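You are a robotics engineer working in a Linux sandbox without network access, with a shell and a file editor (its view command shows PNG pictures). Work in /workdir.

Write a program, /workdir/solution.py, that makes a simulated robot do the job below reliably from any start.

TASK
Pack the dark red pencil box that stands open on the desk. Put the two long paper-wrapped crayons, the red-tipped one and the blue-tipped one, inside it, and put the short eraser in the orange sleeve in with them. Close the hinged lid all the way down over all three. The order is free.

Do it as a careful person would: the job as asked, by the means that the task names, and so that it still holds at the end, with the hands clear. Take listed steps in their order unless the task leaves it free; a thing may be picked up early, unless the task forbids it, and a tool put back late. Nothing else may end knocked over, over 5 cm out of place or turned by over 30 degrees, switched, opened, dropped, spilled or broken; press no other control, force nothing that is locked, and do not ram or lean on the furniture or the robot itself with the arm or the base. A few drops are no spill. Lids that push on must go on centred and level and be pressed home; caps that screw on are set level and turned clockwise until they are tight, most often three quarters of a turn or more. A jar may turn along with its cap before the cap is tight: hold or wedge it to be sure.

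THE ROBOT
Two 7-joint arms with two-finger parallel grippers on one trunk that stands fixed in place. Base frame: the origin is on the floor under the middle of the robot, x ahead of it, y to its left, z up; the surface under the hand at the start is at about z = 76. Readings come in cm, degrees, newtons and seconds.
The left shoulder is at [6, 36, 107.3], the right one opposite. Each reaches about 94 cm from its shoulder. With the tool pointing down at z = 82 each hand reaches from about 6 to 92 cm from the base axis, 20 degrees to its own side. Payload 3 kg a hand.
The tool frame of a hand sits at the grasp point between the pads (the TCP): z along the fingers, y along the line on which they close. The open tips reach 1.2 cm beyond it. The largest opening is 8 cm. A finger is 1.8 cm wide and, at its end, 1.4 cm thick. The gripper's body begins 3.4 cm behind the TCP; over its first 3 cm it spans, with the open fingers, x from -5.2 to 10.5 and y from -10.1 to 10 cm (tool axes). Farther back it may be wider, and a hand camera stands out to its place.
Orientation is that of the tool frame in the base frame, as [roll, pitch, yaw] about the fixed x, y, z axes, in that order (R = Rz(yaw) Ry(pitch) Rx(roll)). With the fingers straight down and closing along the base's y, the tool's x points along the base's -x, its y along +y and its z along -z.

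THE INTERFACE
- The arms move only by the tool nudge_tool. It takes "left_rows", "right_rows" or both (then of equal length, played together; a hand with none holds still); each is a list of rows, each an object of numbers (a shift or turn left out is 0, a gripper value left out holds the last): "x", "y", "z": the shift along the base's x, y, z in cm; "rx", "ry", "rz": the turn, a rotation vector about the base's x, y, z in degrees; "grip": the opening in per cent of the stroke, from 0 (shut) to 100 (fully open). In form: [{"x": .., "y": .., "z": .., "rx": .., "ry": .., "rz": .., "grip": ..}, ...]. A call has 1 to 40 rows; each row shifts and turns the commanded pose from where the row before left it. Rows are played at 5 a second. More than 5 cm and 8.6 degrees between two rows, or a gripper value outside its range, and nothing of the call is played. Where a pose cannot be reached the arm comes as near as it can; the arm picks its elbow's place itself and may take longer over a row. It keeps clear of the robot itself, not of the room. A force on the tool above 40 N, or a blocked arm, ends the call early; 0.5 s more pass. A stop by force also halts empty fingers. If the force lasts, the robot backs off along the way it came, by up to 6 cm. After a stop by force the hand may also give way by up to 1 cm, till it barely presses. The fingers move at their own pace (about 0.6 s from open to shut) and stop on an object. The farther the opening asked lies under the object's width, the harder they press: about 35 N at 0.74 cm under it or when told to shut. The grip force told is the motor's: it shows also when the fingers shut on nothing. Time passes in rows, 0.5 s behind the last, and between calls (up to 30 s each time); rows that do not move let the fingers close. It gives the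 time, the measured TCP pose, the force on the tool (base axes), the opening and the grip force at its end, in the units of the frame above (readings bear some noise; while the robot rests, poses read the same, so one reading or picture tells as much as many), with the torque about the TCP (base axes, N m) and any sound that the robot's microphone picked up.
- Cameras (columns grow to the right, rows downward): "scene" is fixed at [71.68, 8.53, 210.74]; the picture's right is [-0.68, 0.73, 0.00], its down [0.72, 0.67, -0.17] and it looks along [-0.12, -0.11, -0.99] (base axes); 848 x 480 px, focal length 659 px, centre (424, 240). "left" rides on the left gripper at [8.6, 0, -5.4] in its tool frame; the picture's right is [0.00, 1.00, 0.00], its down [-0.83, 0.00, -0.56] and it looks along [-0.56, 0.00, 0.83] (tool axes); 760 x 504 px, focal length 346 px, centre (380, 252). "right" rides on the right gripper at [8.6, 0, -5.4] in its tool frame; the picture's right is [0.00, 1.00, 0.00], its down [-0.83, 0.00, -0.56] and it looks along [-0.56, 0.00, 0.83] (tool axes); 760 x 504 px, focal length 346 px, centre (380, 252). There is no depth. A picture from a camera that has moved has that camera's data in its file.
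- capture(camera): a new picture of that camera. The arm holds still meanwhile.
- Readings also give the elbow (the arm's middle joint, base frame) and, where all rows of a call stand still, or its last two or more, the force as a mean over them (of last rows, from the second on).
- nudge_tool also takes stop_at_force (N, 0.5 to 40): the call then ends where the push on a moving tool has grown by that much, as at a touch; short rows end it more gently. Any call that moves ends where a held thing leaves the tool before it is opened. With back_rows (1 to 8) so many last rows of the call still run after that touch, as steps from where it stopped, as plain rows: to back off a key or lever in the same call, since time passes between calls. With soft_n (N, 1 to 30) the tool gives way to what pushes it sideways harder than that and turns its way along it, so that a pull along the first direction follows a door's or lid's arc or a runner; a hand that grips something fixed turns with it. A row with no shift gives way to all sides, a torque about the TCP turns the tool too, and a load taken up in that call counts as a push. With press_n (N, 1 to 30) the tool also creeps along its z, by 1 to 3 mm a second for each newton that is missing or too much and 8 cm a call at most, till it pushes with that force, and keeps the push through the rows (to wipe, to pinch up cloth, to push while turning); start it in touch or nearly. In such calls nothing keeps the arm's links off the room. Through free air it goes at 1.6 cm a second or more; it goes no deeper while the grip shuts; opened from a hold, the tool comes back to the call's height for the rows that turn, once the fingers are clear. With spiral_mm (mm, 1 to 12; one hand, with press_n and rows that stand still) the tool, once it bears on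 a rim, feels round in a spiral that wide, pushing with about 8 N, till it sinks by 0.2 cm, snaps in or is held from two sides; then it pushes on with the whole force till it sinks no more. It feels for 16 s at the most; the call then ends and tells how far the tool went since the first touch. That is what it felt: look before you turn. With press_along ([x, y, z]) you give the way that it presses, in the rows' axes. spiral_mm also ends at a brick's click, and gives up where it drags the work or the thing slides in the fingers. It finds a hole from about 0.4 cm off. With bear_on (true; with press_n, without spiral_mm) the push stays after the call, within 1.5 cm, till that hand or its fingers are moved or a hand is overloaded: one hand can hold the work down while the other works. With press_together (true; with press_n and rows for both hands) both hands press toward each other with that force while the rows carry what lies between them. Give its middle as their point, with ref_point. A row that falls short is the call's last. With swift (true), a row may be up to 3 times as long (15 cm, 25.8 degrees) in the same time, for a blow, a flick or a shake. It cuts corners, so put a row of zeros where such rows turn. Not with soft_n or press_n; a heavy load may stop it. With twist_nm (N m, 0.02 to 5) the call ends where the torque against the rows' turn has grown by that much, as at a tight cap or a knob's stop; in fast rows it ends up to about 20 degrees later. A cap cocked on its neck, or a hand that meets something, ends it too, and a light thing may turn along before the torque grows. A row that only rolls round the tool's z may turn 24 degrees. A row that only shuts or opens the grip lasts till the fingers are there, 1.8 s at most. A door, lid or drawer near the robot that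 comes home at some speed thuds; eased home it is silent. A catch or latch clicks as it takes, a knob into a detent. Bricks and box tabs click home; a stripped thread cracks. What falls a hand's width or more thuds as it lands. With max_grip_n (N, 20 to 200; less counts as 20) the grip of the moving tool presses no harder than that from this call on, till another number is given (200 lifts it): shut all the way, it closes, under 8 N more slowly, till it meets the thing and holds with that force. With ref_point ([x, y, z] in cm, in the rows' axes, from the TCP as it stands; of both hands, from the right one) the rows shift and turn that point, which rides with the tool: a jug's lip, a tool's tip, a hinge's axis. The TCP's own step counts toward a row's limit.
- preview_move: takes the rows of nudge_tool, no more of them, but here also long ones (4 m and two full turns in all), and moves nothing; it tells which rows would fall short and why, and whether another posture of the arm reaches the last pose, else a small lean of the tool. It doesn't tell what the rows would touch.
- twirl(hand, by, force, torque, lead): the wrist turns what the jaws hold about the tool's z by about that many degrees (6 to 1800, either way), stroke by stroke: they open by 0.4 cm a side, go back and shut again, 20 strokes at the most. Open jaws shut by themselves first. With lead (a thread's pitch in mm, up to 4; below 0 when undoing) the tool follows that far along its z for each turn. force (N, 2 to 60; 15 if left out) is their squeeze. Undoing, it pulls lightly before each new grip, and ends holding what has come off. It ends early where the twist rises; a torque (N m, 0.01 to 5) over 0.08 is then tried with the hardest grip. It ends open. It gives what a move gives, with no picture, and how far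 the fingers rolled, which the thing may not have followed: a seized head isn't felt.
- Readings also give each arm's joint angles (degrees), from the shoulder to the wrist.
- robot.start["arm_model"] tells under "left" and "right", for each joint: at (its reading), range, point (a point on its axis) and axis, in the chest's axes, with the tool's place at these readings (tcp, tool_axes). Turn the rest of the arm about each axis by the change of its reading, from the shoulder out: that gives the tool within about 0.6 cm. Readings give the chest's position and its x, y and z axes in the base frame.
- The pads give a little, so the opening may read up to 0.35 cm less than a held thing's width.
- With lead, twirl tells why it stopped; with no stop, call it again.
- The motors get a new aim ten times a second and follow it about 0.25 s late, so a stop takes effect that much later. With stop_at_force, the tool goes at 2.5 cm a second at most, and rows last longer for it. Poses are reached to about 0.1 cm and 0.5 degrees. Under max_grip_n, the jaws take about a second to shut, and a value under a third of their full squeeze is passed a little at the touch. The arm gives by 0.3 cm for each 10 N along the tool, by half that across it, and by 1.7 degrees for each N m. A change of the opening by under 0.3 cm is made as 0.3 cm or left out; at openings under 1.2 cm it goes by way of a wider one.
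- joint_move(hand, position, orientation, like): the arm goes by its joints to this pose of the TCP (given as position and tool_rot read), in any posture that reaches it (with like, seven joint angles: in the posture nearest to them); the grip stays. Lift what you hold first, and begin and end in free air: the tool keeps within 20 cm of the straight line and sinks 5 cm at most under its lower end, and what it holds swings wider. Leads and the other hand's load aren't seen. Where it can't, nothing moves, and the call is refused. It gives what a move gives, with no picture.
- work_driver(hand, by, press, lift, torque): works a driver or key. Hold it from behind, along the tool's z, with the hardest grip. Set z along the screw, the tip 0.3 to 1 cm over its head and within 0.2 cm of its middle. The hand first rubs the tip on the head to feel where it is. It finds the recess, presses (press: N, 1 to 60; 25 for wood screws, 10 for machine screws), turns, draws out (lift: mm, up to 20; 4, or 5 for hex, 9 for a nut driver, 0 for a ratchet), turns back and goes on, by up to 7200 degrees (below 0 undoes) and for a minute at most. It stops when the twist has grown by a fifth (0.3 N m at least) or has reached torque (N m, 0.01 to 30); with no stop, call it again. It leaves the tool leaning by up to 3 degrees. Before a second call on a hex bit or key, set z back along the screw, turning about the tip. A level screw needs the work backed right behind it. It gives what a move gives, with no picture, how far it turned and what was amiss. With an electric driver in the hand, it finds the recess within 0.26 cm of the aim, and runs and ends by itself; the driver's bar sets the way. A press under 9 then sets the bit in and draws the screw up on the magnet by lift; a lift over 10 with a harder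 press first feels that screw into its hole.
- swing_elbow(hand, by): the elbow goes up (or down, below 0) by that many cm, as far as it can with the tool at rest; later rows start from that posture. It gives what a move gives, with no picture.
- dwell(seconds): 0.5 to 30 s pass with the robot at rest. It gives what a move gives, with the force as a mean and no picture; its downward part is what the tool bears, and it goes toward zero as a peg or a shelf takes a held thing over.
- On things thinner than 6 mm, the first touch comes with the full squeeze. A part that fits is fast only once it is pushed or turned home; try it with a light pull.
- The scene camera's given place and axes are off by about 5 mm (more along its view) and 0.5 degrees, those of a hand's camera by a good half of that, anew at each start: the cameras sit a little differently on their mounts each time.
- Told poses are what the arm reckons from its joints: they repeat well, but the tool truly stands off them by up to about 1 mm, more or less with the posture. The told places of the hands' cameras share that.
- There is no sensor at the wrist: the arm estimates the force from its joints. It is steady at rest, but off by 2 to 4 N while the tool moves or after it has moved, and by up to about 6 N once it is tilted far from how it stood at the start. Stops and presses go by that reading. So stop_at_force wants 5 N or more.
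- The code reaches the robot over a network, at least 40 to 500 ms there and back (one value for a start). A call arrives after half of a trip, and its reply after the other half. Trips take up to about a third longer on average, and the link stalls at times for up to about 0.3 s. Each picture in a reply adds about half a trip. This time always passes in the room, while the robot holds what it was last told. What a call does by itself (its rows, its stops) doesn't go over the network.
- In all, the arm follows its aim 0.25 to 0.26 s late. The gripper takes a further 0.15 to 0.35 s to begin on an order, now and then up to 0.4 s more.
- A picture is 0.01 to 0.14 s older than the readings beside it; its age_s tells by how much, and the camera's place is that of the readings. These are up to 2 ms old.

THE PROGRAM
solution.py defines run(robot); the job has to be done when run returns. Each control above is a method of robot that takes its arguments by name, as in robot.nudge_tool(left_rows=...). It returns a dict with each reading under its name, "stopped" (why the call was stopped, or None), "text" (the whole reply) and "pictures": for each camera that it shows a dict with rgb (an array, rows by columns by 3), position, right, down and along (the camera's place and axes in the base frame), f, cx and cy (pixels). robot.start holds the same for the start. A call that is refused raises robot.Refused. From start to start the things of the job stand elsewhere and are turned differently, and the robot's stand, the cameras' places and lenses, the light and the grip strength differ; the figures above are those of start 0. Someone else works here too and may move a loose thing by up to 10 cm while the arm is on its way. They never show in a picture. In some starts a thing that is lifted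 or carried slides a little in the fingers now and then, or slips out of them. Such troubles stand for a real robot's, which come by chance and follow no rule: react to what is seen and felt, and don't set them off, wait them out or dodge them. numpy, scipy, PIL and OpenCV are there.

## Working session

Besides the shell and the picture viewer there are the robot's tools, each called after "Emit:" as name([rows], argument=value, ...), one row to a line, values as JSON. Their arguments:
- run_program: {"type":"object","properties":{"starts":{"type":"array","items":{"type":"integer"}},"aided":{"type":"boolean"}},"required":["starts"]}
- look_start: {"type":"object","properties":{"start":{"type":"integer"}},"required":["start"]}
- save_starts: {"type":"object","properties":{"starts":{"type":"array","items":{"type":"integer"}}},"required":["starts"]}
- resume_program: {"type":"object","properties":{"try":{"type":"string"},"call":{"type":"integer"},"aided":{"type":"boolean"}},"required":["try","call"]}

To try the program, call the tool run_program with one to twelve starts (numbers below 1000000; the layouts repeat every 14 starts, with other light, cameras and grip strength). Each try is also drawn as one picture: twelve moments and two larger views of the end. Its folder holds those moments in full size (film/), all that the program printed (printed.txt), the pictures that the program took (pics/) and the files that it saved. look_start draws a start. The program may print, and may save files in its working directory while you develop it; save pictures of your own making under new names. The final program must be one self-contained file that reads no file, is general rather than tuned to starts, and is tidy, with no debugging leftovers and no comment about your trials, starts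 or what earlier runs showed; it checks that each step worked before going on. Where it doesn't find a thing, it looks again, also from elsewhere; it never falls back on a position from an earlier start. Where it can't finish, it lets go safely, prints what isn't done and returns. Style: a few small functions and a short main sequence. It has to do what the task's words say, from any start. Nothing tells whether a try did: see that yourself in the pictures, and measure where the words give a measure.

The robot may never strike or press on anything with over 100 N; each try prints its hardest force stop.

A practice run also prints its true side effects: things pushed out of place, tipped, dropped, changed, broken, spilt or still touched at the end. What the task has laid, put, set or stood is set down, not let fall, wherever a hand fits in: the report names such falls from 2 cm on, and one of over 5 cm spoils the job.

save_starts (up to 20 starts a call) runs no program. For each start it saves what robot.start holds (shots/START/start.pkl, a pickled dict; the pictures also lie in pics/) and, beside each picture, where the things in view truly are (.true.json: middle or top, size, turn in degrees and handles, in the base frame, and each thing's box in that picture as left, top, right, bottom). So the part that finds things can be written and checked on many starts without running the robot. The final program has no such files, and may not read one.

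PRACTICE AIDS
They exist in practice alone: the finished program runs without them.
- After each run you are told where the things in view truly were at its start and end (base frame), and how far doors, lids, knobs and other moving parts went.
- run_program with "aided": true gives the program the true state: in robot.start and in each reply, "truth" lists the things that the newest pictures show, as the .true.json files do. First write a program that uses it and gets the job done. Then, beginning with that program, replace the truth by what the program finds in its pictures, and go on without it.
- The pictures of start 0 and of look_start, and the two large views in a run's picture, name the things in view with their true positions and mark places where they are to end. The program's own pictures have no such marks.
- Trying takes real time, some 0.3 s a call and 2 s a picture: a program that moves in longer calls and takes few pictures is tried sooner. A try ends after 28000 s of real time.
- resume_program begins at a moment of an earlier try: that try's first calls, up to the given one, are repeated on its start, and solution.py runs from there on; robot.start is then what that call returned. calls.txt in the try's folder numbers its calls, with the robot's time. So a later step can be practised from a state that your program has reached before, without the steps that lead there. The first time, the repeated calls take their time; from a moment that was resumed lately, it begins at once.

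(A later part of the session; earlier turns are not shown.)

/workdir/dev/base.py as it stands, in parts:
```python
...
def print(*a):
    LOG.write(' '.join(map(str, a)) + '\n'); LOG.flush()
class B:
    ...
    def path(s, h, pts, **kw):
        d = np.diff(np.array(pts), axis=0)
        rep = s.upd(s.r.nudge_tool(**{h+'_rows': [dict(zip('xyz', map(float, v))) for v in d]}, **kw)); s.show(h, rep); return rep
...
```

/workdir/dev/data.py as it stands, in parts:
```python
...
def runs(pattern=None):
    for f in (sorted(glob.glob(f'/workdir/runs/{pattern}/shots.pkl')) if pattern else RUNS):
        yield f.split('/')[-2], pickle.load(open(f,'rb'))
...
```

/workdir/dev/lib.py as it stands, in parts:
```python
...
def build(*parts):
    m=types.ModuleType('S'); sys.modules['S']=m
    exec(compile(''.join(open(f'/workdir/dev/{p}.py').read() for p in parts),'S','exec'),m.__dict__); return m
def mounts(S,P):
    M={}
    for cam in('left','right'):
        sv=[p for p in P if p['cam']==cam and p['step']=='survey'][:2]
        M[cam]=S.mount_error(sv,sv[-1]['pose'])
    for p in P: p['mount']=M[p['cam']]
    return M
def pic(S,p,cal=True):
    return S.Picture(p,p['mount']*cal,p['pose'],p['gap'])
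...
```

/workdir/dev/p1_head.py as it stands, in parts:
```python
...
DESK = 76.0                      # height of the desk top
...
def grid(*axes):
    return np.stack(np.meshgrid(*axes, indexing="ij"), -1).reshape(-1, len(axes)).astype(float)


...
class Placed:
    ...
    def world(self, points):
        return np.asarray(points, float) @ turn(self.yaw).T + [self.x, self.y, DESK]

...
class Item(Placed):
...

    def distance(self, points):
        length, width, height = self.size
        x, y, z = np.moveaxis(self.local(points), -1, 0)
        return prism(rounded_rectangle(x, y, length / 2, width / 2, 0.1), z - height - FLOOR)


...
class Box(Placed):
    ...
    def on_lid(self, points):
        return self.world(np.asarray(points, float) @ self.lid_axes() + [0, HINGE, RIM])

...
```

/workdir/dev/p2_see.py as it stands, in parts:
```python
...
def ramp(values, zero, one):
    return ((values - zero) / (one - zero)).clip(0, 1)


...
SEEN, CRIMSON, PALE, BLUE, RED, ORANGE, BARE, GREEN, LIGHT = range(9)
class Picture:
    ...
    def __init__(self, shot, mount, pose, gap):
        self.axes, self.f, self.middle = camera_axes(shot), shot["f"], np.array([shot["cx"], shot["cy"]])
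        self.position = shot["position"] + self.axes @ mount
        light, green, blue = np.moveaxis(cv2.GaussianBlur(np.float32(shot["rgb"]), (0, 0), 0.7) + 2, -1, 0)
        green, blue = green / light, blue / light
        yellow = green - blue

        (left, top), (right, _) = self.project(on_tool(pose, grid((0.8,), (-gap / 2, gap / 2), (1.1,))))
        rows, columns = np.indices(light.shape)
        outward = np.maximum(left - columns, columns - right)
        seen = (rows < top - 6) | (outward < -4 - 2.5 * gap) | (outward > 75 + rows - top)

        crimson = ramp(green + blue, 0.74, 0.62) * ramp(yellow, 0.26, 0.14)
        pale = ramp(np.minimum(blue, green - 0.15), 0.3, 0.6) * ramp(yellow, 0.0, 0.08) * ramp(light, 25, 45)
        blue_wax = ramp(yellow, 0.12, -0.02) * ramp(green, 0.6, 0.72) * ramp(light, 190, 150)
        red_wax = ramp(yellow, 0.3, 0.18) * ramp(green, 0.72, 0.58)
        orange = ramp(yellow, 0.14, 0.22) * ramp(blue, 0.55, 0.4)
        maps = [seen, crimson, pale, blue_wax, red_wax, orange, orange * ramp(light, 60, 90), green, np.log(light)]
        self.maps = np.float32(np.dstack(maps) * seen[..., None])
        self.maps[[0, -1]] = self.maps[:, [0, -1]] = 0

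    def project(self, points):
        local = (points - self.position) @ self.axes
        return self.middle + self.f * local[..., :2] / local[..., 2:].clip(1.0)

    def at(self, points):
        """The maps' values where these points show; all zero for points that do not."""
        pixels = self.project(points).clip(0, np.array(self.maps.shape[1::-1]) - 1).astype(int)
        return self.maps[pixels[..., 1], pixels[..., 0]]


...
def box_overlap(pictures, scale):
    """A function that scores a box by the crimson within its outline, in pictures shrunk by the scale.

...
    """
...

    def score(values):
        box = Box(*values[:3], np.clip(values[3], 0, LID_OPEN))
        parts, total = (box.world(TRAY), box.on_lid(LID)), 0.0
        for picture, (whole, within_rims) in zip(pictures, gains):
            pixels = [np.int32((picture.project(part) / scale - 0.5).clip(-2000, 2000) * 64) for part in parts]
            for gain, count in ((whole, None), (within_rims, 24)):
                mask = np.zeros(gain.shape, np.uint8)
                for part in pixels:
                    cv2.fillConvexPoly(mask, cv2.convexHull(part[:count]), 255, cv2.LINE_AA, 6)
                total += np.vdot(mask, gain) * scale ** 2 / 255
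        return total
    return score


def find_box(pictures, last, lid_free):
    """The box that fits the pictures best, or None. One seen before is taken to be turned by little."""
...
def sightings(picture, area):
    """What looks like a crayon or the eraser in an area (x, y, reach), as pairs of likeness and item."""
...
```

```bash
cd /workdir; cat dev/p4_act.py; echo ------; cat dev/p9_log.py; echo -----; cat dev/p2_truth.py
```

```text
# ---------------------------------------------------------------- the job

def lookout(hand, y=44.0):
    """A pose high at the hand's own side, looking down on the desk and out of the other hand's way."""
    return np.array([60.0, SIDE[hand] * y, DESK + 34, 0.0, -20.0])


def withdraw(rig, hand, y=44.0):
    """Take a hand up, and then back to its lookout."""
    pose = rig.pose(hand)
    if pose[2] < TRAVEL - 1:
        rig.move({hand: [hover_over(pose) if pose[4] > 0 else at_height(pose, TRAVEL)]}, step=2.5)
    if np.abs(rig.pose(hand) - lookout(hand, y)).max() > 2:
        rig.move({hand: [lookout(hand, y)]}, gap=8)


def clear_way_for(rig, hand, *things):
    """Take the other hand well away from the things that this one is going to."""
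    other = "left" if hand == "right" else "right"
    withdraw(rig, other, max(44, *(SIDE[other] * thing.y + 32 for thing in things)))


def survey(rig, scene):
    """Look over the whole desk from four places."""
    pictures = []
    for y in (18.0, 44.0):
        rig.move({hand: [lookout(hand, y)] for hand in SIDE}, gap=8)
        pictures += [look(rig, hand) for hand in SIDE]
    scene.survey(pictures)


def pick(rig, scene, name, hand):
    """Take an item up from the desk, following it if it is moved meanwhile."""
    for _ in range(5):
        aimed_at = scene.items[name]
        hand, hold, pose, gap, places = choose_grasp(rig, scene, aimed_at, hand)
        clear_way_for(rig, hand, aimed_at, scene.box)
        rig.go(hand, hover_over(pose), gap=gap)
        for by in (12, 4):
            rig.go(hand, backed_off(pose, by), step=2.5)
            item = scene.refind(look(rig, hand), name)
            if item is None or item.shift_from(aimed_at) > 1.5:
                break
            pose = pose + [item.x - aimed_at.x, item.y - aimed_at.y, 0, wrap(item.yaw - aimed_at.yaw), 0]
            aimed_at = item
        else:
            break
        rig.go(hand, hover_over(pose), step=2.5)
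        if item is None:
            raise Setback(f"the {name} is not where it was")
    else:
        raise Setback(f"the {name} does not lie still")
    if rig.feel(hand, pose + 0.5 * UP, step=0.5) or not rig.feel(hand, pose - 0.8 * UP, step=0.12):
        raise Setback(f"the fingers did not come down on the desk beside the {name}")
    rig.move({hand: [rig.pose(hand) + 0.15 * UP]})
    rig.grip(hand, 0)
    look(rig, hand)
    check_held(rig, hand, name)
    return hand, hold, places


def check_held(rig, hand, name):
    if not -0.55 < rig.gap(hand) - SIZES[name][1] < 0.3:
        raise Setback(f"the {name} is not between the fingers")


def choose_place(rig, scene, hand, hold, places):
    for _, pose in places(rig, scene, hand, hold)[:15]:
        if rig.reaches(hand, [at_height(pose, DESK + 10), pose]):
            return pose
    return None


def put(rig, scene, hand, hold, places):
    """Carry the held item to its place, checking box and hold on the way, and set it down."""
    target = choose_place(rig, scene, hand, hold, places)
    for pose in carrying_path(rig, scene, hand, hold, target):
        rig.go(hand, pose, step=3)
    scene.refind_box(look(rig, hand))
    target = choose_place(rig, scene, hand, hold, places)
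    rig.go(hand, at_height(target, rig.pose(hand)[2]), step=2)
    rig.go(hand, target + 5 * UP, step=2)
    scene.refind_box(look(rig, hand))
    check_held(rig, hand, hold.name)
    rig.feel(hand, target + 0.5 * UP, step=0.5)
    rig.feel(hand, target, step=0.12)
    rig.grip(hand, hold.release_gap)
    rig.go(hand, at_height(target, DESK + 8), step=1.5)
    rig.go(hand, at_height(target, DESK + 15), step=2.5, gap=8)
    scene.refind(look(rig, hand), hold.name)
    rig.go(hand, at_height(target, TRAVEL))


def half_shut(rig, scene):
    """Push the lid over while the other hand holds the box down, which else would slide away."""
    holder, pose, pusher, poses = choose_hold_and_stroke(rig, scene.box)
    for hand in SIDE:
        withdraw(rig, hand)
    ends = {holder: at_height(pose, TRAVEL), pusher: at_height(poses[0], TRAVEL)}
    rig.move({hand: [np.r_[lookout(hand)[:3], end[3:]]] for hand, end in ends.items()})
    rig.go(holder, ends[holder])
    scene.refind_box(look(rig, holder))
    rig.go(holder, pose + 1.5 * UP, step=2.5, gap=0)
    if not rig.feel(holder, pose - 0.7 * UP):
        raise Setback("the fingers did not find the rim")
    rig.press(holder, 8, bear_on=True)
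    rig.go(pusher, ends[pusher], gap=0)
    rig.go(pusher, poses[0], step=2)
    rig.move({pusher: poses[1:]}, step=0.6, stop_at_force=15)
    rig.move({pusher: [at_height(rig.pose(pusher), TRAVEL)]}, step=2.5)
    withdraw(rig, pusher)
    rig.move({holder: [at_height(rig.pose(holder), TRAVEL)]}, step=2, gap=8)
    scene.refind_box(look(rig, holder))


def press_shut(rig, scene):
    """Ease the half-shut lid down and press it until the catch takes."""
    hand, poses = choose_last_stroke(rig, scene.box)
    clear_way_for(rig, hand, scene.box)
    rig.go(hand, at_height(poses[0], TRAVEL), gap=8)
    scene.refind_box(look(rig, hand))
    rig.go(hand, poses[0], step=2, gap=0)
    rig.move({hand: poses[1:]}, step=0.5, stop_at_force=12)
    rig.go(hand, rig.pose(hand) + 4 * UP, step=1.5, gap=8)
    scene.refind_box(look(rig, hand))
    pose = lid_stroke(scene.box, 0, poses[0][3], 0, [0], [9.5])[0]
    rig.go(hand, pose + 2 * UP, step=1, gap=0)
    rig.feel(hand, pose - 0.5 * UP)
    for force in (8, 15, 22, 30):
        if "click" in rig.press(hand, force).get("heard", ""):
            break
    rig.move({hand: [at_height(rig.pose(hand), DESK + 15)]}, step=2, gap=8)
    scene.refind_box(look(rig, hand))


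def run(robot):
    rig, scene = Rig(robot), Scene()
    for _ in range(9):
        try:
            survey(rig, scene)
            left_out = [name for name in SIZES if not scene.box.holds(scene.items[name])]
            if not left_out:
                break
            hand, hold, places = pick(rig, scene, left_out[0], None)
            put(rig, scene, hand, hold, places)
        except Setback as setback:
            print(setback)
        for hand in SIDE:
            withdraw(rig, hand)
    half_shut(rig, scene)
    press_shut(rig, scene)
    for hand in SIDE:
        withdraw(rig, hand)
    survey(rig, scene)


------


# ---- development wrapper
import pickle as _pickle, time as _time, traceback as _tb
_LOG = open("log.txt", "w")
_PICS = []
_STEP = []
def _log(*a):
    _LOG.write(" ".join(map(str, a)) + "\n"); _LOG.flush()
def _truth(reply):
    out = []
    for t in reply.get("truth") or []:
        if t["name"] in ("crayon", "eraser", "pencil box"): out.append(f"{t['name'][:3]}{t['centre']}{t['yaw']:.0f}/{t.get('tilt')}".replace(" ", ""))
        if t["name"] == "pencil box lid": out.append(f"lid{t['now']}")
    return " ".join(out)
_call = Rig.call
def _logged(self, control, **kw):
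    reply = _call(self, control, **kw)
    hands = [h for h in SIDE if f"{h}_rows" in kw] or ([kw["camera"]] if kw.get("camera") in SIDE else [])
    opts = {k: v for k, v in kw.items() if "rows" not in k}
    if control != "capture" or not _STEP or _STEP[-1] != "survey": _log(f"{reply.get('time')}", control[:7], *[f"{h[0]} {np.round(self.pose(h), 2).tolist()} F{self.now[h + '_contact_force']} g{self.gap(h)} q7={self.now[h + '_joint angles'][6]}" for h in hands], opts, (reply["stopped"] or "")[:90], reply.get("heard", ""), _truth(reply) if control == "capture" or "stop_at_force" in kw or "press_n" in kw else "")
    for h in hands:
        for t in reply.get("truth") or []:
            if t["name"] in ("crayon", "eraser") and self.gap(h) < 2.4 and t["centre"][2] > 77.5:
                d = (np.array(t["centre"]) - self.now[h + "_position"]) @ self.rotation(h)
                if np.linalg.norm(d) < 5 and control == "capture": _log("   INHAND", t["name"], d.round(2).tolist(), "dyaw", round(wrap(2 * (t["yaw"] - self.pose(h)[3])) / 2), "tilt", t.get("tilt"), t.get("size"))
    return reply
Rig.call = _logged
_reaches = Rig.reaches
def _reaches_logged(self, hand, path):
    ok = _reaches(self, hand, path)
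    if not ok: _log("   preview refuses", hand, np.round(path[-1], 1).tolist(), self.robot.preview_move(**{f"{hand}_rows": self.rows(hand, stepped([self.pose(hand), *path], 30, 45))})["text"][:200])
    return ok
Rig.reaches = _reaches_logged
_look = look
def look(rig, hand):
    p = _look(rig, hand)
    raw = rig.now["pictures"][hand]
    _PICS.append(dict(raw, cam=hand, truth=rig.now.get("truth"), gap=rig.gap(hand), pose=rig.pose(hand), rot=rig.rotation(hand), time=rig.now["time"], step=_STEP[-1] if _STEP else ""))
    return p
def _wrap(name):
    f = globals()[name]
    def g(*a, **k):
        _STEP.append(name); t = _time.process_time()
        if not name.startswith("choose"): _log("==", name, [x for x in a if isinstance(x, (str, Hold))])
        try:
            r = f(*a, **k)
        except Exception as e:
            _log("!!", name, repr(e)); raise
        finally:
            _STEP.pop()
        if name.startswith("choose"):
            show = lambda v: np.round(v if v.ndim == 1 else v[0], 1).tolist() if isinstance(v, np.ndarray) else getattr(v, "__name__", v)
            _log("  ", name, [show(v) for v in (r if isinstance(r, tuple) else (r,))], f"{_time.process_time() - t:.1f}s")
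        return r
    globals()[name] = g
for _n in ("survey", "pick", "put", "half_shut", "press_shut", "choose_grasp", "choose_place", "choose_hold_and_stroke", "choose_last_stroke"):
    _wrap(_n)
_run = run
def run(robot):
    try:
        _run(robot)
    except Exception:
        _log(_tb.format_exc()); print("CRASH", _tb.format_exc()[-120:])
    finally:
        _pickle.dump(_PICS, open("shots.pkl", "wb"))
-----
def look(rig, hand):
    reply = rig.call("capture", camera=hand)
    return dict(reply["pictures"][hand], truth=reply.get("truth"), gap=rig.gap(hand), pose=rig.pose(hand), cam=hand, rot=rig.rotation(hand))


class Scene:
    def __init__(self):
        self.box, self.items = None, {}
    def things(self, pictures):
        seen = {}
        for p in pictures:
            for t in p["truth"]:
                seen[t["name"], tuple(t["centre"])] = t
        return list(seen.values())
    def survey(self, pictures):
        T = self.things(pictures)
        self.refind_box({"truth": T})
        cr = [t for t in T if t["name"] == "crayon"]
        for n, t in zip(("red crayon", "blue crayon", "eraser"), cr + [t for t in T if t["name"] == "eraser"]):
            self.items[n] = Item(*t["centre"][:2], t["yaw"], n)
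        self.lever = [np.array(t["handles"][0]) for t in T if t["name"] == "hole press lever"]
    def refind_box(self, p):
        b = [t for t in p["truth"] if t["name"] == "pencil box"]
        l = [t for t in p["truth"] if t["name"] == "pencil box lid"]
        if b: self.box = Box(*b[0]["centre"][:2], b[0]["yaw"], l[0]["now"] if l else self.box.lid)
    def refind(self, p, name):
        others = [i for i in self.items.values() if i.name != name]
        c = [Item(*t["centre"][:2], t["yaw"], name) for t in p["truth"] if t["name"] in name]
        c = [i for i in c if all(np.hypot(i.x - o.x, i.y - o.y) > 1 for o in others)]
        if not c: return None
        old = self.items[name]
        inside = [i for i in c if self.box.holds(i)]
        self.items[name] = min(inside or c, key=lambda i: i.shift_from(old))
        return self.items[name]
    def clutter_distance(self, pts):
        d = np.full(pts.shape[:-1], 9.0)
        for h in self.lever:
            for k in np.linspace(-2.5, 8, 8):
                d = np.minimum(d, np.linalg.norm(pts - (h + [k, 0, -0.55 * k]), axis=-1) - 1.5)
        return d
    def is_bare(self, x, y):
        return x > 54
```

```bash
cd /workdir; cat dev/lib.py; echo -----; cat dev/data.py; echo -----; cat dev/t_box.py; echo -----; cat dev/t_item.py; echo ----; cat dev/sheet.py
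```

```text
import sys,types,numpy as np,pickle,glob
sys.path.insert(0,'/workdir/dev')
from data import *
def build(*parts):
    m=types.ModuleType('S'); sys.modules['S']=m
    exec(compile(''.join(open(f'/workdir/dev/{p}.py').read() for p in parts),'S','exec'),m.__dict__); return m
def mounts(S,P):
    M={}
    for cam in('left','right'):
        sv=[p for p in P if p['cam']==cam and p['step']=='survey'][:2]
        M[cam]=S.mount_error(sv,sv[-1]['pose'])
    for p in P: p['mount']=M[p['cam']]
    return M
def pic(S,p,cal=True):
    return S.Picture(p,p['mount']*cal,p['pose'],p['gap'])
def tbox(S,p):
    b=things(p,'pencil box'); l=things(p,'pencil box lid')
    return S.Box(*b[0]['centre'][:2],b[0]['yaw'],l[0]['now'] if l else 100) if b else None
-----
import glob,pickle,numpy as np
RUNS=sorted(glob.glob('/workdir/runs/00[7-9]_*/shots.pkl'))
def runs(pattern=None):
    for f in (sorted(glob.glob(f'/workdir/runs/{pattern}/shots.pkl')) if pattern else RUNS):
        yield f.split('/')[-2], pickle.load(open(f,'rb'))
def things(p,name): return [t for t in (p.get('truth') or []) if t['name']==name]
-----
import sys,time; sys.path.insert(0,'/workdir/dev')
from lib import *
from collections import defaultdict
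np.set_printoptions(precision=2,suppress=True,linewidth=170)
S=build('p1_head','p2_see')
R=defaultdict(list)
for run,P in runs(sys.argv[1] if len(sys.argv)>1 else None):
    i=0; last=None; mounts(S,P)
    while i<len(P):
        n=4 if P[i]['step']=='survey' else 1
        ps=P[i:i+n]; i+=n; step=ps[0]['step']
        if step=='pick' or (step=='put' and S.Box(0,0,0) and tbox(S,ps[0]) and np.hypot(tbox(S,ps[0]).x-ps[0]['pose'][0],tbox(S,ps[0]).y-ps[0]['pose'][1])>12): continue
        if step=='put': step+='_low' if ps[0]['pose'][2]<84 else '_high' if ps[0]['gap']<3 else '_after'
        tb=[b for b in (tbox(S,p) for p in ps if things(p,'pencil box lid')) if b]
        if not tb: continue
        tb=tb[0]; t=time.time()
        b=S.find_box([pic(S,p) for p in ps],last if n==4 else tb,n==4)
        if b is None: print(run,i-n,step,'None'); continue
        e=np.r_[tb.local([b.x,b.y,0])[:2],S.wrap(b.yaw-tb.yaw),b.lid-tb.lid,time.time()-t]
        R[step+('' if tb.lid>90 else '_half' if tb.lid>20 else '_shut')].append(e)
        if np.hypot(*e[:2])>.7 or abs(e[2])>3.5 or abs(e[3])>7: print(run,i-n,step,e,tb.lid)
        last=b if np.hypot(*e[:2])<1 else tb
for k,v in R.items():
    v=np.array(v); print(f'{k:18s}',len(v),'mean',v.mean(0),'sd',v.std(0)[:4],'max',np.abs(v).max(0)[:4])
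-----
import sys,time; sys.path.insert(0,'/workdir/dev')
from lib import *
from collections import defaultdict
np.set_printoptions(precision=2,suppress=True,linewidth=170)
S=build('p1_head','p2_see')
out=[];MM=[]
for run,P in runs(sys.argv[1] if len(sys.argv)>1 else None):
    MM+=list(mounts(S,P).values())
    for i,p in enumerate(P):
        if p['gap']<2.4 or p['step'] not in('survey','pick','put') or (p['step']=='survey' and 4<=i<len(P)-14): continue
        q=pic(S,p); tb=tbox(S,p)
        t0=time.time(); F=S.sightings(q,(60,q.position[1],42) if p['step']=='survey' else (p['pose'][0],p['pose'][1],14)); t1=time.time()
        for name in S.NAMES:
            T=things(p,name.split()[-1]); f=sorted([x for x in F if x[1].name==name],key=lambda x:-x[0])
            for k,(sc,it) in enumerate(f):
                m=[t for t in T if np.hypot(t['centre'][0]-it.x,t['centre'][1]-it.y)<1.6]
                e=None
                if m:
                    t=m[0]; e=np.r_[S.Placed(*t['centre'][:2],t['yaw']).local([it.x,it.y,0])[:2],S.wrap(it.yaw-t['yaw'])]
                    ce=np.r_[it.x-t['centre'][0],it.y-t['centre'][1],0]@q.axes
                out.append(dict(run=run,i=i,step=p['step']+('_low' if p['pose'][2]<84 else ''),name=name,k=k,sc=sc,it=(it.x,it.y,it.yaw),size=it.size,e=e,inbox=bool(tb and tb.holds(it)),t=t1-t0,idx=[j for j,t in enumerate(T) if m and t is m[0]],n=len(T)))
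pickle.dump(out,open('/tmp/items.pkl','wb')); print(np.mean(MM,0),np.std(MM,0))
----
import sys,pickle,numpy as np,cv2
run=sys.argv[1]; idx=[int(i) for i in sys.argv[2].split(',')]
P=pickle.load(open(f'runs/{run}/shots.pkl','rb'))
ims=[]
for i in idx:
    im=P[i]['rgb'][...,::-1].copy(); cv2.putText(im,f"{i} {P[i].get('step','')} {P[i].get('cam')}",(5,20),0,.6,(255,255,255),2); ims.append(im)
c=int(sys.argv[3]) if len(sys.argv)>3 else 2
while len(ims)%c: ims.append(0*ims[0])
im=np.vstack([np.hstack(ims[i:i+c]) for i in range(0,len(ims),c)])
if im.shape[1]>1600: im=cv2.resize(im,None,fx=1600/im.shape[1],fy=1600/im.shape[1],interpolation=cv2.INTER_AREA)
cv2.imwrite('pics/sheet.png',im); print(len(P),[ (i,p.get('step')) for i,p in enumerate(P)])
```

```bash
cd /workdir; python3 - <<'E'
s=open('dev/p2_see.py').read()
s=s.replace('''    The outer walls may mirror the desk, so only within the rims does a lack of crimson count much.
    """
    small = [cv2.resize(p.maps[..., :2], None, fx=1 / scale, fy=1 / scale, interpolation=cv2.INTER_AREA) for p in pictures]
    gains = [(m[..., CRIMSON] - 0.1 * m[..., SEEN], 0.6 * (m[..., CRIMSON] - m[..., SEEN])) for m in small]
''','''    The outer walls may mirror the desk, so only within the rims does the desk's colour count against it.
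    """
    small = [cv2.resize(p.maps[..., [SEEN, CRIMSON, ORANGE]], None, fx=1 / scale, fy=1 / scale,
                        interpolation=cv2.INTER_AREA).transpose(2, 0, 1) for p in pictures]
    gains = [(crimson - 0.1 * seen, -0.6 * orange * (1 - crimson)) for seen, crimson, orange in small]
''')
open('dev/p2_see.py','w').write(s)
E
time python3 dev/t_box.py
```

```text
survey             44 mean [ 0.08  0.13  0.1  -0.41  0.28] sd [0.16 0.09 0.38 0.62] max [0.3 0.4 1.  2. ]
put_high           36 mean [0.01 0.03 0.19 0.   0.09] sd [0.11 0.11 0.65 0.  ] max [0.22 0.28 1.75 0.  ]
put_low            36 mean [0.02 0.06 0.27 0.   0.08] sd [0.12 0.16 1.41 0.  ] max [0.29 0.42 3.   0.  ]
put_after          36 mean [0.01 0.04 0.15 0.   0.11] sd [0.11 0.1  0.44 0.  ] max [0.22 0.29 1.   0.  ]
half_shut          12 mean [0.05 0.08 0.21 0.   0.11] sd [0.1  0.12 0.6  0.  ] max [0.25 0.31 1.25 0.  ]
half_shut_half     12 mean [0.04 0.19 0.15 0.   0.08] sd [0.1  0.17 0.56 0.  ] max [0.25 0.49 1.   0.  ]
press_shut_half    11 mean [0.03 0.05 0.07 0.   0.07] sd [0.13 0.12 0.49 0.  ] max [0.25 0.22 1.   0.  ]
press_shut_shut    22 mean [ 0.02 -0.01 -0.06  0.    0.07] sd [0.11 0.12 0.56 0.  ] max [0.25 0.31 1.25 0.  ]
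survey_shut        7 mean [0.03 0.1  0.14 0.14 0.22] sd [0.12 0.08 0.6  0.35] max [0.24 0.21 1.   1.  ]
real	0m30.930s
user	0m29.362s
sys	0m1.553s
```

```bash
cd /workdir; python3 dev/sheet.py 008_start5 0,1,2,3 2 | cut -c1-600; python3 - <<'E'
import pickle
P=pickle.load(open('/workdir/runs/008_start5/shots.pkl','rb'))
seen=set()
for p in P[:4]:
    print(p['cam'],p['pose'].round(1))
    for t in p['truth']:
        k=(t['name'],tuple(t.get('centre',[])))
        if k not in seen: seen.add(k); print({a:b for a,b in t.items() if a not in('box',)})
E
```

```text
8 [(0, 'survey'), (1, 'survey'), (2, 'survey'), (3, 'survey'), (4, 'pick'), (5, 'pick'), (6, 'pick'), (7, 'pick')]
left [ 60.   18.  110.    0.2 -20. ]
{'name': 'crayon', 'centre': [68.4, 34.2, 76.4], 'size': [9.2, 0.8, 0.8], 'yaw': -78.0, 'tilt': 0, 'foot_top_z': [76.0, 76.8]}
{'name': 'pencil box', 'centre': [57.2, -3.1, 77.7], 'size': [20.3, 10.8, 3.4], 'yaw': -40.0, 'tilt': 0, 'foot_top_z': [76.0, 79.4]}
{'name': 'crayon', 'centre': [59.9, 21.7, 76.4], 'size': [9.2, 0.8, 0.8], 'yaw': -43.0, 'tilt': 0, 'foot_top_z': [76.0, 76.8]}
{'name': 'eraser', 'centre': [53.5, -27.6, 76.6], 'size': [6.2, 2.2, 1.2], 'yaw': 155.0, 'tilt': 0, 'foot_top_z': [76.0, 77.2]}
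{'name': 'pencil box lid', 'centre': [62.2, 2.9, 84.7], 'handles': [[62.1, 2.8, 90.4]], 'moves': 'turns', 'axis': [-0.77, 0.64, 0.0], 'pivot': [60.8, 1.2, 79.4], 'now': 100.0, 'shut_open': [0.0, 100.0]}
{'name': 'chipboard scrap', 'centre': [79.0, -25.1, 76.1], 'size': [4.2, 1.5, 0.2], 'yaw': -65.0, 'tilt': 0, 'foot_top_z': [76.0, 76.2]}
{'name': 'hole press lever', 'centre': [81.6, -46.0, 89.5], 'handles': [[78.9, -46.0, 91.8]], 'moves': 'turns', 'axis': [0.0, -1.0, 0.0], 'pivot': [90.7, -46.0, 85.4], 'now': -0.0, 'shut_open': [0.0, 30.0]}
{'name': 'ink pad', 'centre': [84.0, 28.0, 76.8], 'size': [11.0, 14.4, 1.6], 'yaw': -90.0, 'tilt': 0, 'foot_top_z': [76.0, 77.6]}
{'name': 'chipboard scrap', 'centre': [85.1, 18.9, 76.1], 'size': [4.4, 1.5, 0.2], 'yaw': -105.0, 'tilt': 0, 'foot_top_z': [76.0, 76.2]}
{'name': 'rubber stamp', 'centre': [80.0, 39.0, 77.4], 'size': [5.4, 2.8, 2.9], 'yaw': -90.0, 'tilt': 0, 'foot_top_z': [76.0, 78.9]}
{'name': 'chipboard scrap', 'centre': [78.2, -38.0, 76.1], 'size': [4.2, 1.5, 0.2], 'yaw': -20.0, 'tilt': 0, 'foot_top_z': [76.0, 76.2]}
right [ 6.0e+01 -1.8e+01  1.1e+02  1.0e-01 -2.0e+01]
left [ 60.   44.  110.    0.  -19.9]
{'name': 'hole press pin', 'centre': [86.5, -46.0, 83.0], 'moves': 'slides', 'axis': [0.0, 0.0, -1.0], 'now': -0.0, 'shut_open': [0.0, 2.2]}
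{'name': 'wooden plaque', 'centre': [81.5, 51.0, 76.6], 'size': [12.0, 8.5, 1.2], 'yaw': -87.0, 'tilt': 0, 'foot_top_z': [76.0, 77.2]}
{'name': 'hole press', 'centre': [85.2, -46.0, 81.0], 'size': [7.2, 14.5, 10.0], 'yaw': -90.0, 'tilt': 0, 'foot_top_z': [76.0, 86.0]}
{'name': 'rubber stamp', 'centre': [85.5, 39.0, 77.4], 'size': [5.4, 2.8, 2.9], 'yaw': -85.0, 'tilt': 0, 'foot_top_z': [76.0, 78.9]}
{'name': 'embosser crank', 'centre': [79.3, -74.0, 87.2], 'handles': [[78.0, -74.0, 88.7]], 'moves': 'turns', 'axis': [1.0, 0.0, 0.0], 'pivot': [82.0, -74.0, 83.7], 'now': 0.0, 'shut_open': [0.0, 720.0]}
{'name': 'sanding block', 'centre': [81.0, 65.0, 77.5], 'size': [11.0, 6.2, 3.0], 'yaw': 0.0, 'tilt': 0, 'foot_top_z': [76.0, 79.0]}
right [ 6.000e+01 -4.410e+01  1.101e+02  1.000e-01 -2.000e+01]
```

View /workdir/pics/sheet.png

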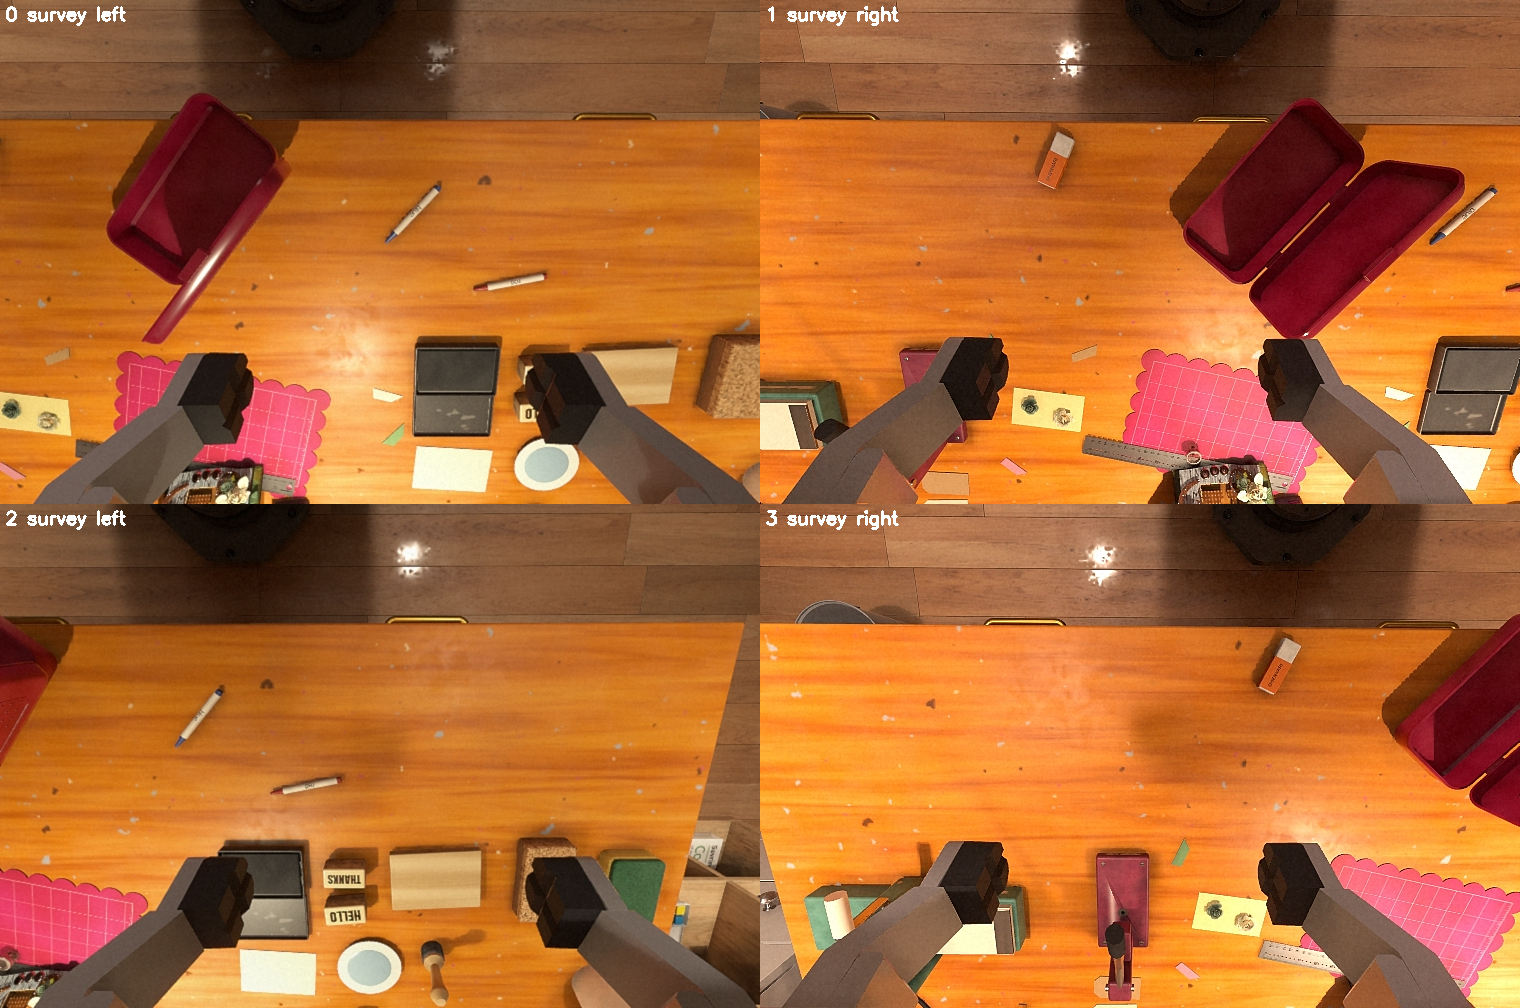

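```bash
cd /workdir; python3 - <<'E'
import pickle
P=pickle.load(open('/workdir/runs/009_start10/shots.pkl','rb'))
print([(i,p['step'][:3],round(p['gap'],1),round(p['pose'][2]),round(p['pose'][4])) for i,p in enumerate(P) if p['step'] in('pick','put')])
E
python3 dev/sheet.py 009_start10 6,7,8,16,17,18,26,27,28 3 | cut -c1-10
```

```text
[(4, 'pic', 2.6, 89, 12), (5, 'pic', 2.6, 81, 12), (6, 'pic', 0.7, 77, 12), (7, 'put', 0.7, 86, 12), (8, 'put', 0.7, 83, 12), (9, 'put', 8.0, 91, 12), (14, 'pic', 2.6, 89, 12), (15, 'pic', 2.6, 81, 12), (16, 'pic', 0.7, 77, 12), (17, 'put', 0.7, 86, 12), (18, 'put', 0.7, 83, 12), (19, 'put', 8.0, 91, 12), (24, 'pic', 4.0, 89, 0), (25, 'pic', 4.0, 81, 0), (26, 'pic', 2.1, 77, 0), (27, 'put', 2.1, 94, 0), (28, 'put', 2.1, 83, 0), (29, 'put', 8.0, 91, 0)]
43 [(0, 's
```

View /workdir/pics/sheet.png

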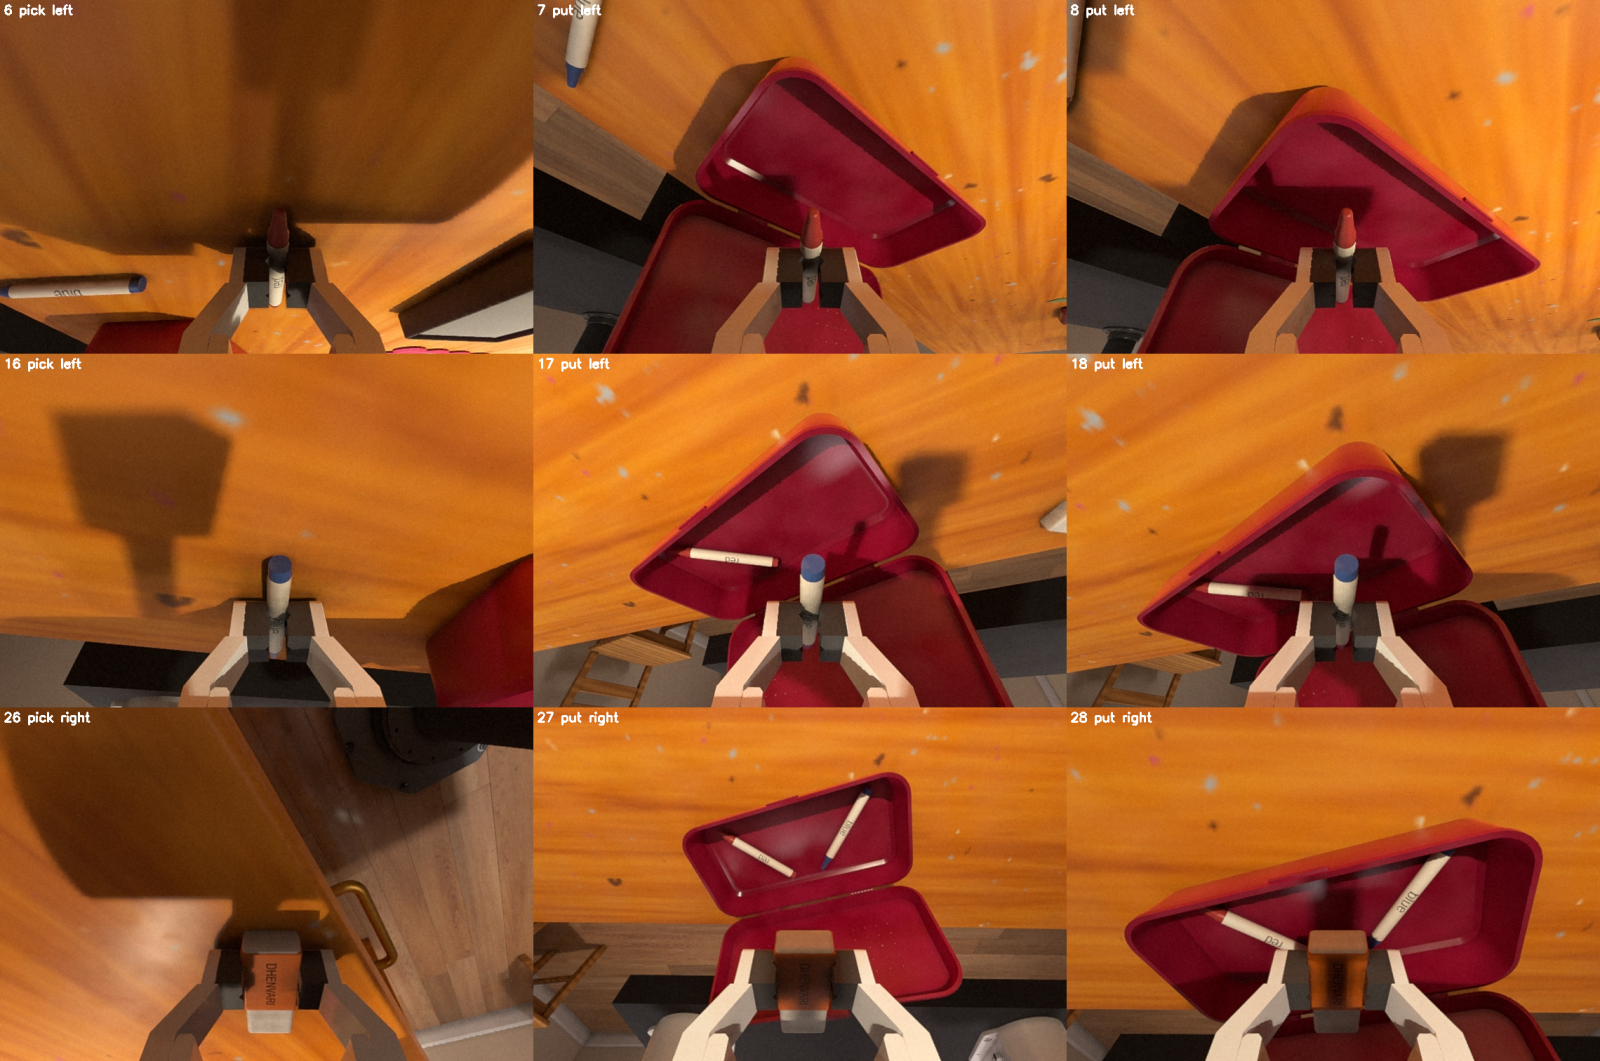

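```bash
cd /workdir; python3 - <<'E'
s=open('dev/p2_see.py').read()
s=s.replace('''        maps = [seen, crimson, pale, blue_wax, red_wax, orange, orange * ramp(light, 60, 90), green, np.log(light)]
''','''        bare = orange * ramp(blue - np.average(blue, weights=orange ** 4 + 1e-6), 0.2, 0.12) * ramp(light, 60, 90)
        maps = [seen, crimson, pale, blue_wax, red_wax, orange, bare, green, np.log(light)]
''')
s=s.replace('''    def at(self, points):
        """The maps' values where these points show; all zero for points that do not."""
        pixels = self.project(points).clip(0, np.array(self.maps.shape[1::-1]) - 1).astype(int)
        return self.maps[pixels[..., 1], pixels[..., 0]]
''','''    def index(self, points):
        columns, rows = np.moveaxis(self.project(points).clip(0, np.array(self.maps.shape[1::-1]) - 1), -1, 0)
        return rows.astype(int), columns.astype(int)

    def at(self, points):
        """The maps' values where these points show; all zero for points that do not."""
        return self.maps[self.index(points)]
''')
s=s.rstrip('\n')+'''


def support(item, views):
    """How well the sightings of several pictures bear an item out: the best likeness and half the next."""
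    scores = [max((score for score, other in view if other.name == item.name
                   and np.hypot(other.x - item.x, other.y - item.y) < 2), default=0) for view in views]
    return np.sort(scores)[-2:] @ [0.5, 1.0]


class Clutter:
    """Whatever else stands on the desk: a point is clear of it if any picture shows bare desk behind it."""

    def __init__(self, pictures, known):
        xs = np.arange(34.0, 70.0)
        shown = sum(picture.at(grid(xs, np.arange(-45, 46), (DESK,))) for picture in pictures)
        shown = shown.reshape(len(xs), 91, -1).sum(1)
        self.desk_edge = xs[np.argmax(shown[:, BARE] > 0.5 * shown[:, SEEN])]
        self.views = []
        for picture in pictures:
            bare = np.uint8(picture.maps[..., BARE] >= 0.5 * picture.maps[..., SEEN])
            for corners in known:
                cv2.fillConvexPoly(bare, cv2.convexHull(np.int32(picture.project(corners))), 1)
            bare = cv2.morphologyEx(bare, cv2.MORPH_CLOSE, np.ones((9, 9), np.uint8))
            inside, outside = (cv2.distanceTransform(mask, cv2.DIST_L2, 3) for mask in (bare, 1 - bare))
            self.views.append((picture, np.where(picture.maps[..., SEEN], inside - outside, -40)))

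    def distance(self, points):
        distances = []
        for picture, pixel_distance in self.views:
            rays = points - picture.position
            lands = picture.position[0] + rays[..., 0] * (DESK - picture.position[2]) / rays[..., 2].clip(None, -1)
            distance = pixel_distance[picture.index(points)] * np.abs(rays @ picture.axes[:, 2]) / picture.f
            distances.append(np.where(lands < self.desk_edge + 3, 5.0, distance))
        return np.max(distances, axis=0)
'''
open('dev/p2_see.py','w').write(s)
s=open('dev/p1_head.py').read()
s=s.replace('''    def distance(self, points):
        length, width, height = self.size
''','''    def corners(self):
        length, width, height = self.size
        return self.world(grid((-length / 2, length / 2), (-width / 2, width / 2), (0, height)))

    def distance(self, points):
        length, width, height = self.size
''')
open('dev/p1_head.py','w').write(s)
E
cat > dev/t_scene.py <<'E'
import sys,time; sys.path.insert(0,'/workdir/dev')
from lib import *
import cv2
np.set_printoptions(precision=2,suppress=True,linewidth=170)
S=build('p1_head','p2_see')
ims=[]
for run,P in runs(sys.argv[1] if len(sys.argv)>1 else None):
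    mounts(S,P); ps=[pic(S,p) for p in P[:4]]
    box=S.find_box(ps,None,True)
    views=[S.sightings(q,(60,q.position[1],42)) for q in ps]
    items=[]; txt=''
    for name in S.NAMES:
        r=sorted([(S.support(it,views),sc,it) for v in views for sc,it in v if it.name==name],key=lambda x:(-x[0],-x[1]))
        items.append(r[0][2]); other=[x[0] for x in r if np.hypot(x[2].x-r[0][2].x,x[2].y-r[0][2].y)>3]
        txt+=f' {name[:3]} {r[0][0]:.2f}/{max(other,default=0):.2f}'
    t=time.time()
    C=S.Clutter(ps,[box.world(S.TRAY),box.on_lid(S.LID)]+[i.corners() for i in items])
    print(run,txt,'edge',C.desk_edge,f'{time.time()-t:.2f}')
    xs,ys=np.arange(34,95,.4),np.arange(-66,66,.4)
    H=np.zeros((len(xs),len(ys)))
    for z in (0.3,1,2,3,5,8,12,16):
        d=C.distance(S.grid(xs,ys,(76+z,))).reshape(H.shape); H[d<0]=z+2
    im=cv2.applyColorMap(np.uint8(H*14),cv2.COLORMAP_JET); im[H==0]=255
    for i in items:
        cv2.polylines(im,[cv2.convexHull(np.int32((i.corners()[:,1::-1]-[-66,34])/.4))],1,(0,140,0),1)
    cv2.polylines(im,[cv2.convexHull(np.int32((box.world(S.TRAY)[:,1::-1]-[-66,34])/.4))],1,(0,0,160),1)
    cv2.line(im,(0,int((C.desk_edge-34)/.4)),(400,int((C.desk_edge-34)/.4)),(0,0,0))
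    cv2.putText(im,run[4:],(3,14),0,.45,(0,0,0)); ims.append(cv2.copyMakeBorder(im,1,1,1,1,0))
while len(ims)%4: ims.append(0*ims[0])
cv2.imwrite('/workdir/pics/sheet.png',np.vstack([np.hstack(ims[i:i+4]) for i in range(0,len(ims),4)]))
E
time python3 dev/t_scene.py
```

```text
007_start0  red 1.46/0.36 blu 1.42/0.00 era 1.19/0.64 edge 49.0 0.03
008_start1  red 1.46/0.59 blu 1.50/0.00 era 1.41/0.53 edge 40.0 0.02
008_start2  red 1.48/0.49 blu 1.50/0.00 era 1.38/0.45 edge 49.0 0.02
008_start3  red 1.45/0.50 blu 1.50/0.00 era 1.33/0.45 edge 45.0 0.02
008_start4  red 1.47/0.44 blu 1.46/0.00 era 1.21/0.49 edge 44.0 0.02
008_start5  red 1.45/0.50 blu 1.50/0.00 era 1.36/0.46 edge 49.0 0.02
008_start6  red 1.40/0.32 blu 1.50/0.00 era 1.26/0.48 edge 45.0 0.02
009_start10  red 1.49/0.71 blu 1.46/0.43 era 1.36/0.44 edge 40.0 0.02
009_start11  red 1.26/0.53 blu 1.50/0.00 era 1.06/0.47 edge 49.0 0.02
009_start12  red 1.48/0.62 blu 1.47/0.00 era 1.24/0.49 edge 44.0 0.02
009_start13  red 1.45/0.57 blu 1.48/0.00 era 1.07/0.49 edge 45.0 0.02
009_start16  red 1.47/0.48 blu 1.50/0.49 era 1.37/0.49 edge 50.0 0.02
009_start7  red 1.44/0.51 blu 1.49/0.00 era 1.22/0.39 edge 50.0 0.02
009_start8  red 1.48/0.60 blu 1.50/0.00 era 1.24/0.43 edge 44.0 0.02
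009_start9  red 1.40/0.34 blu 1.50/0.00 era 1.24/0.42 edge 49.0 0.02
real	0m47.784s
user	0m46.743s
sys	0m1.073s
```

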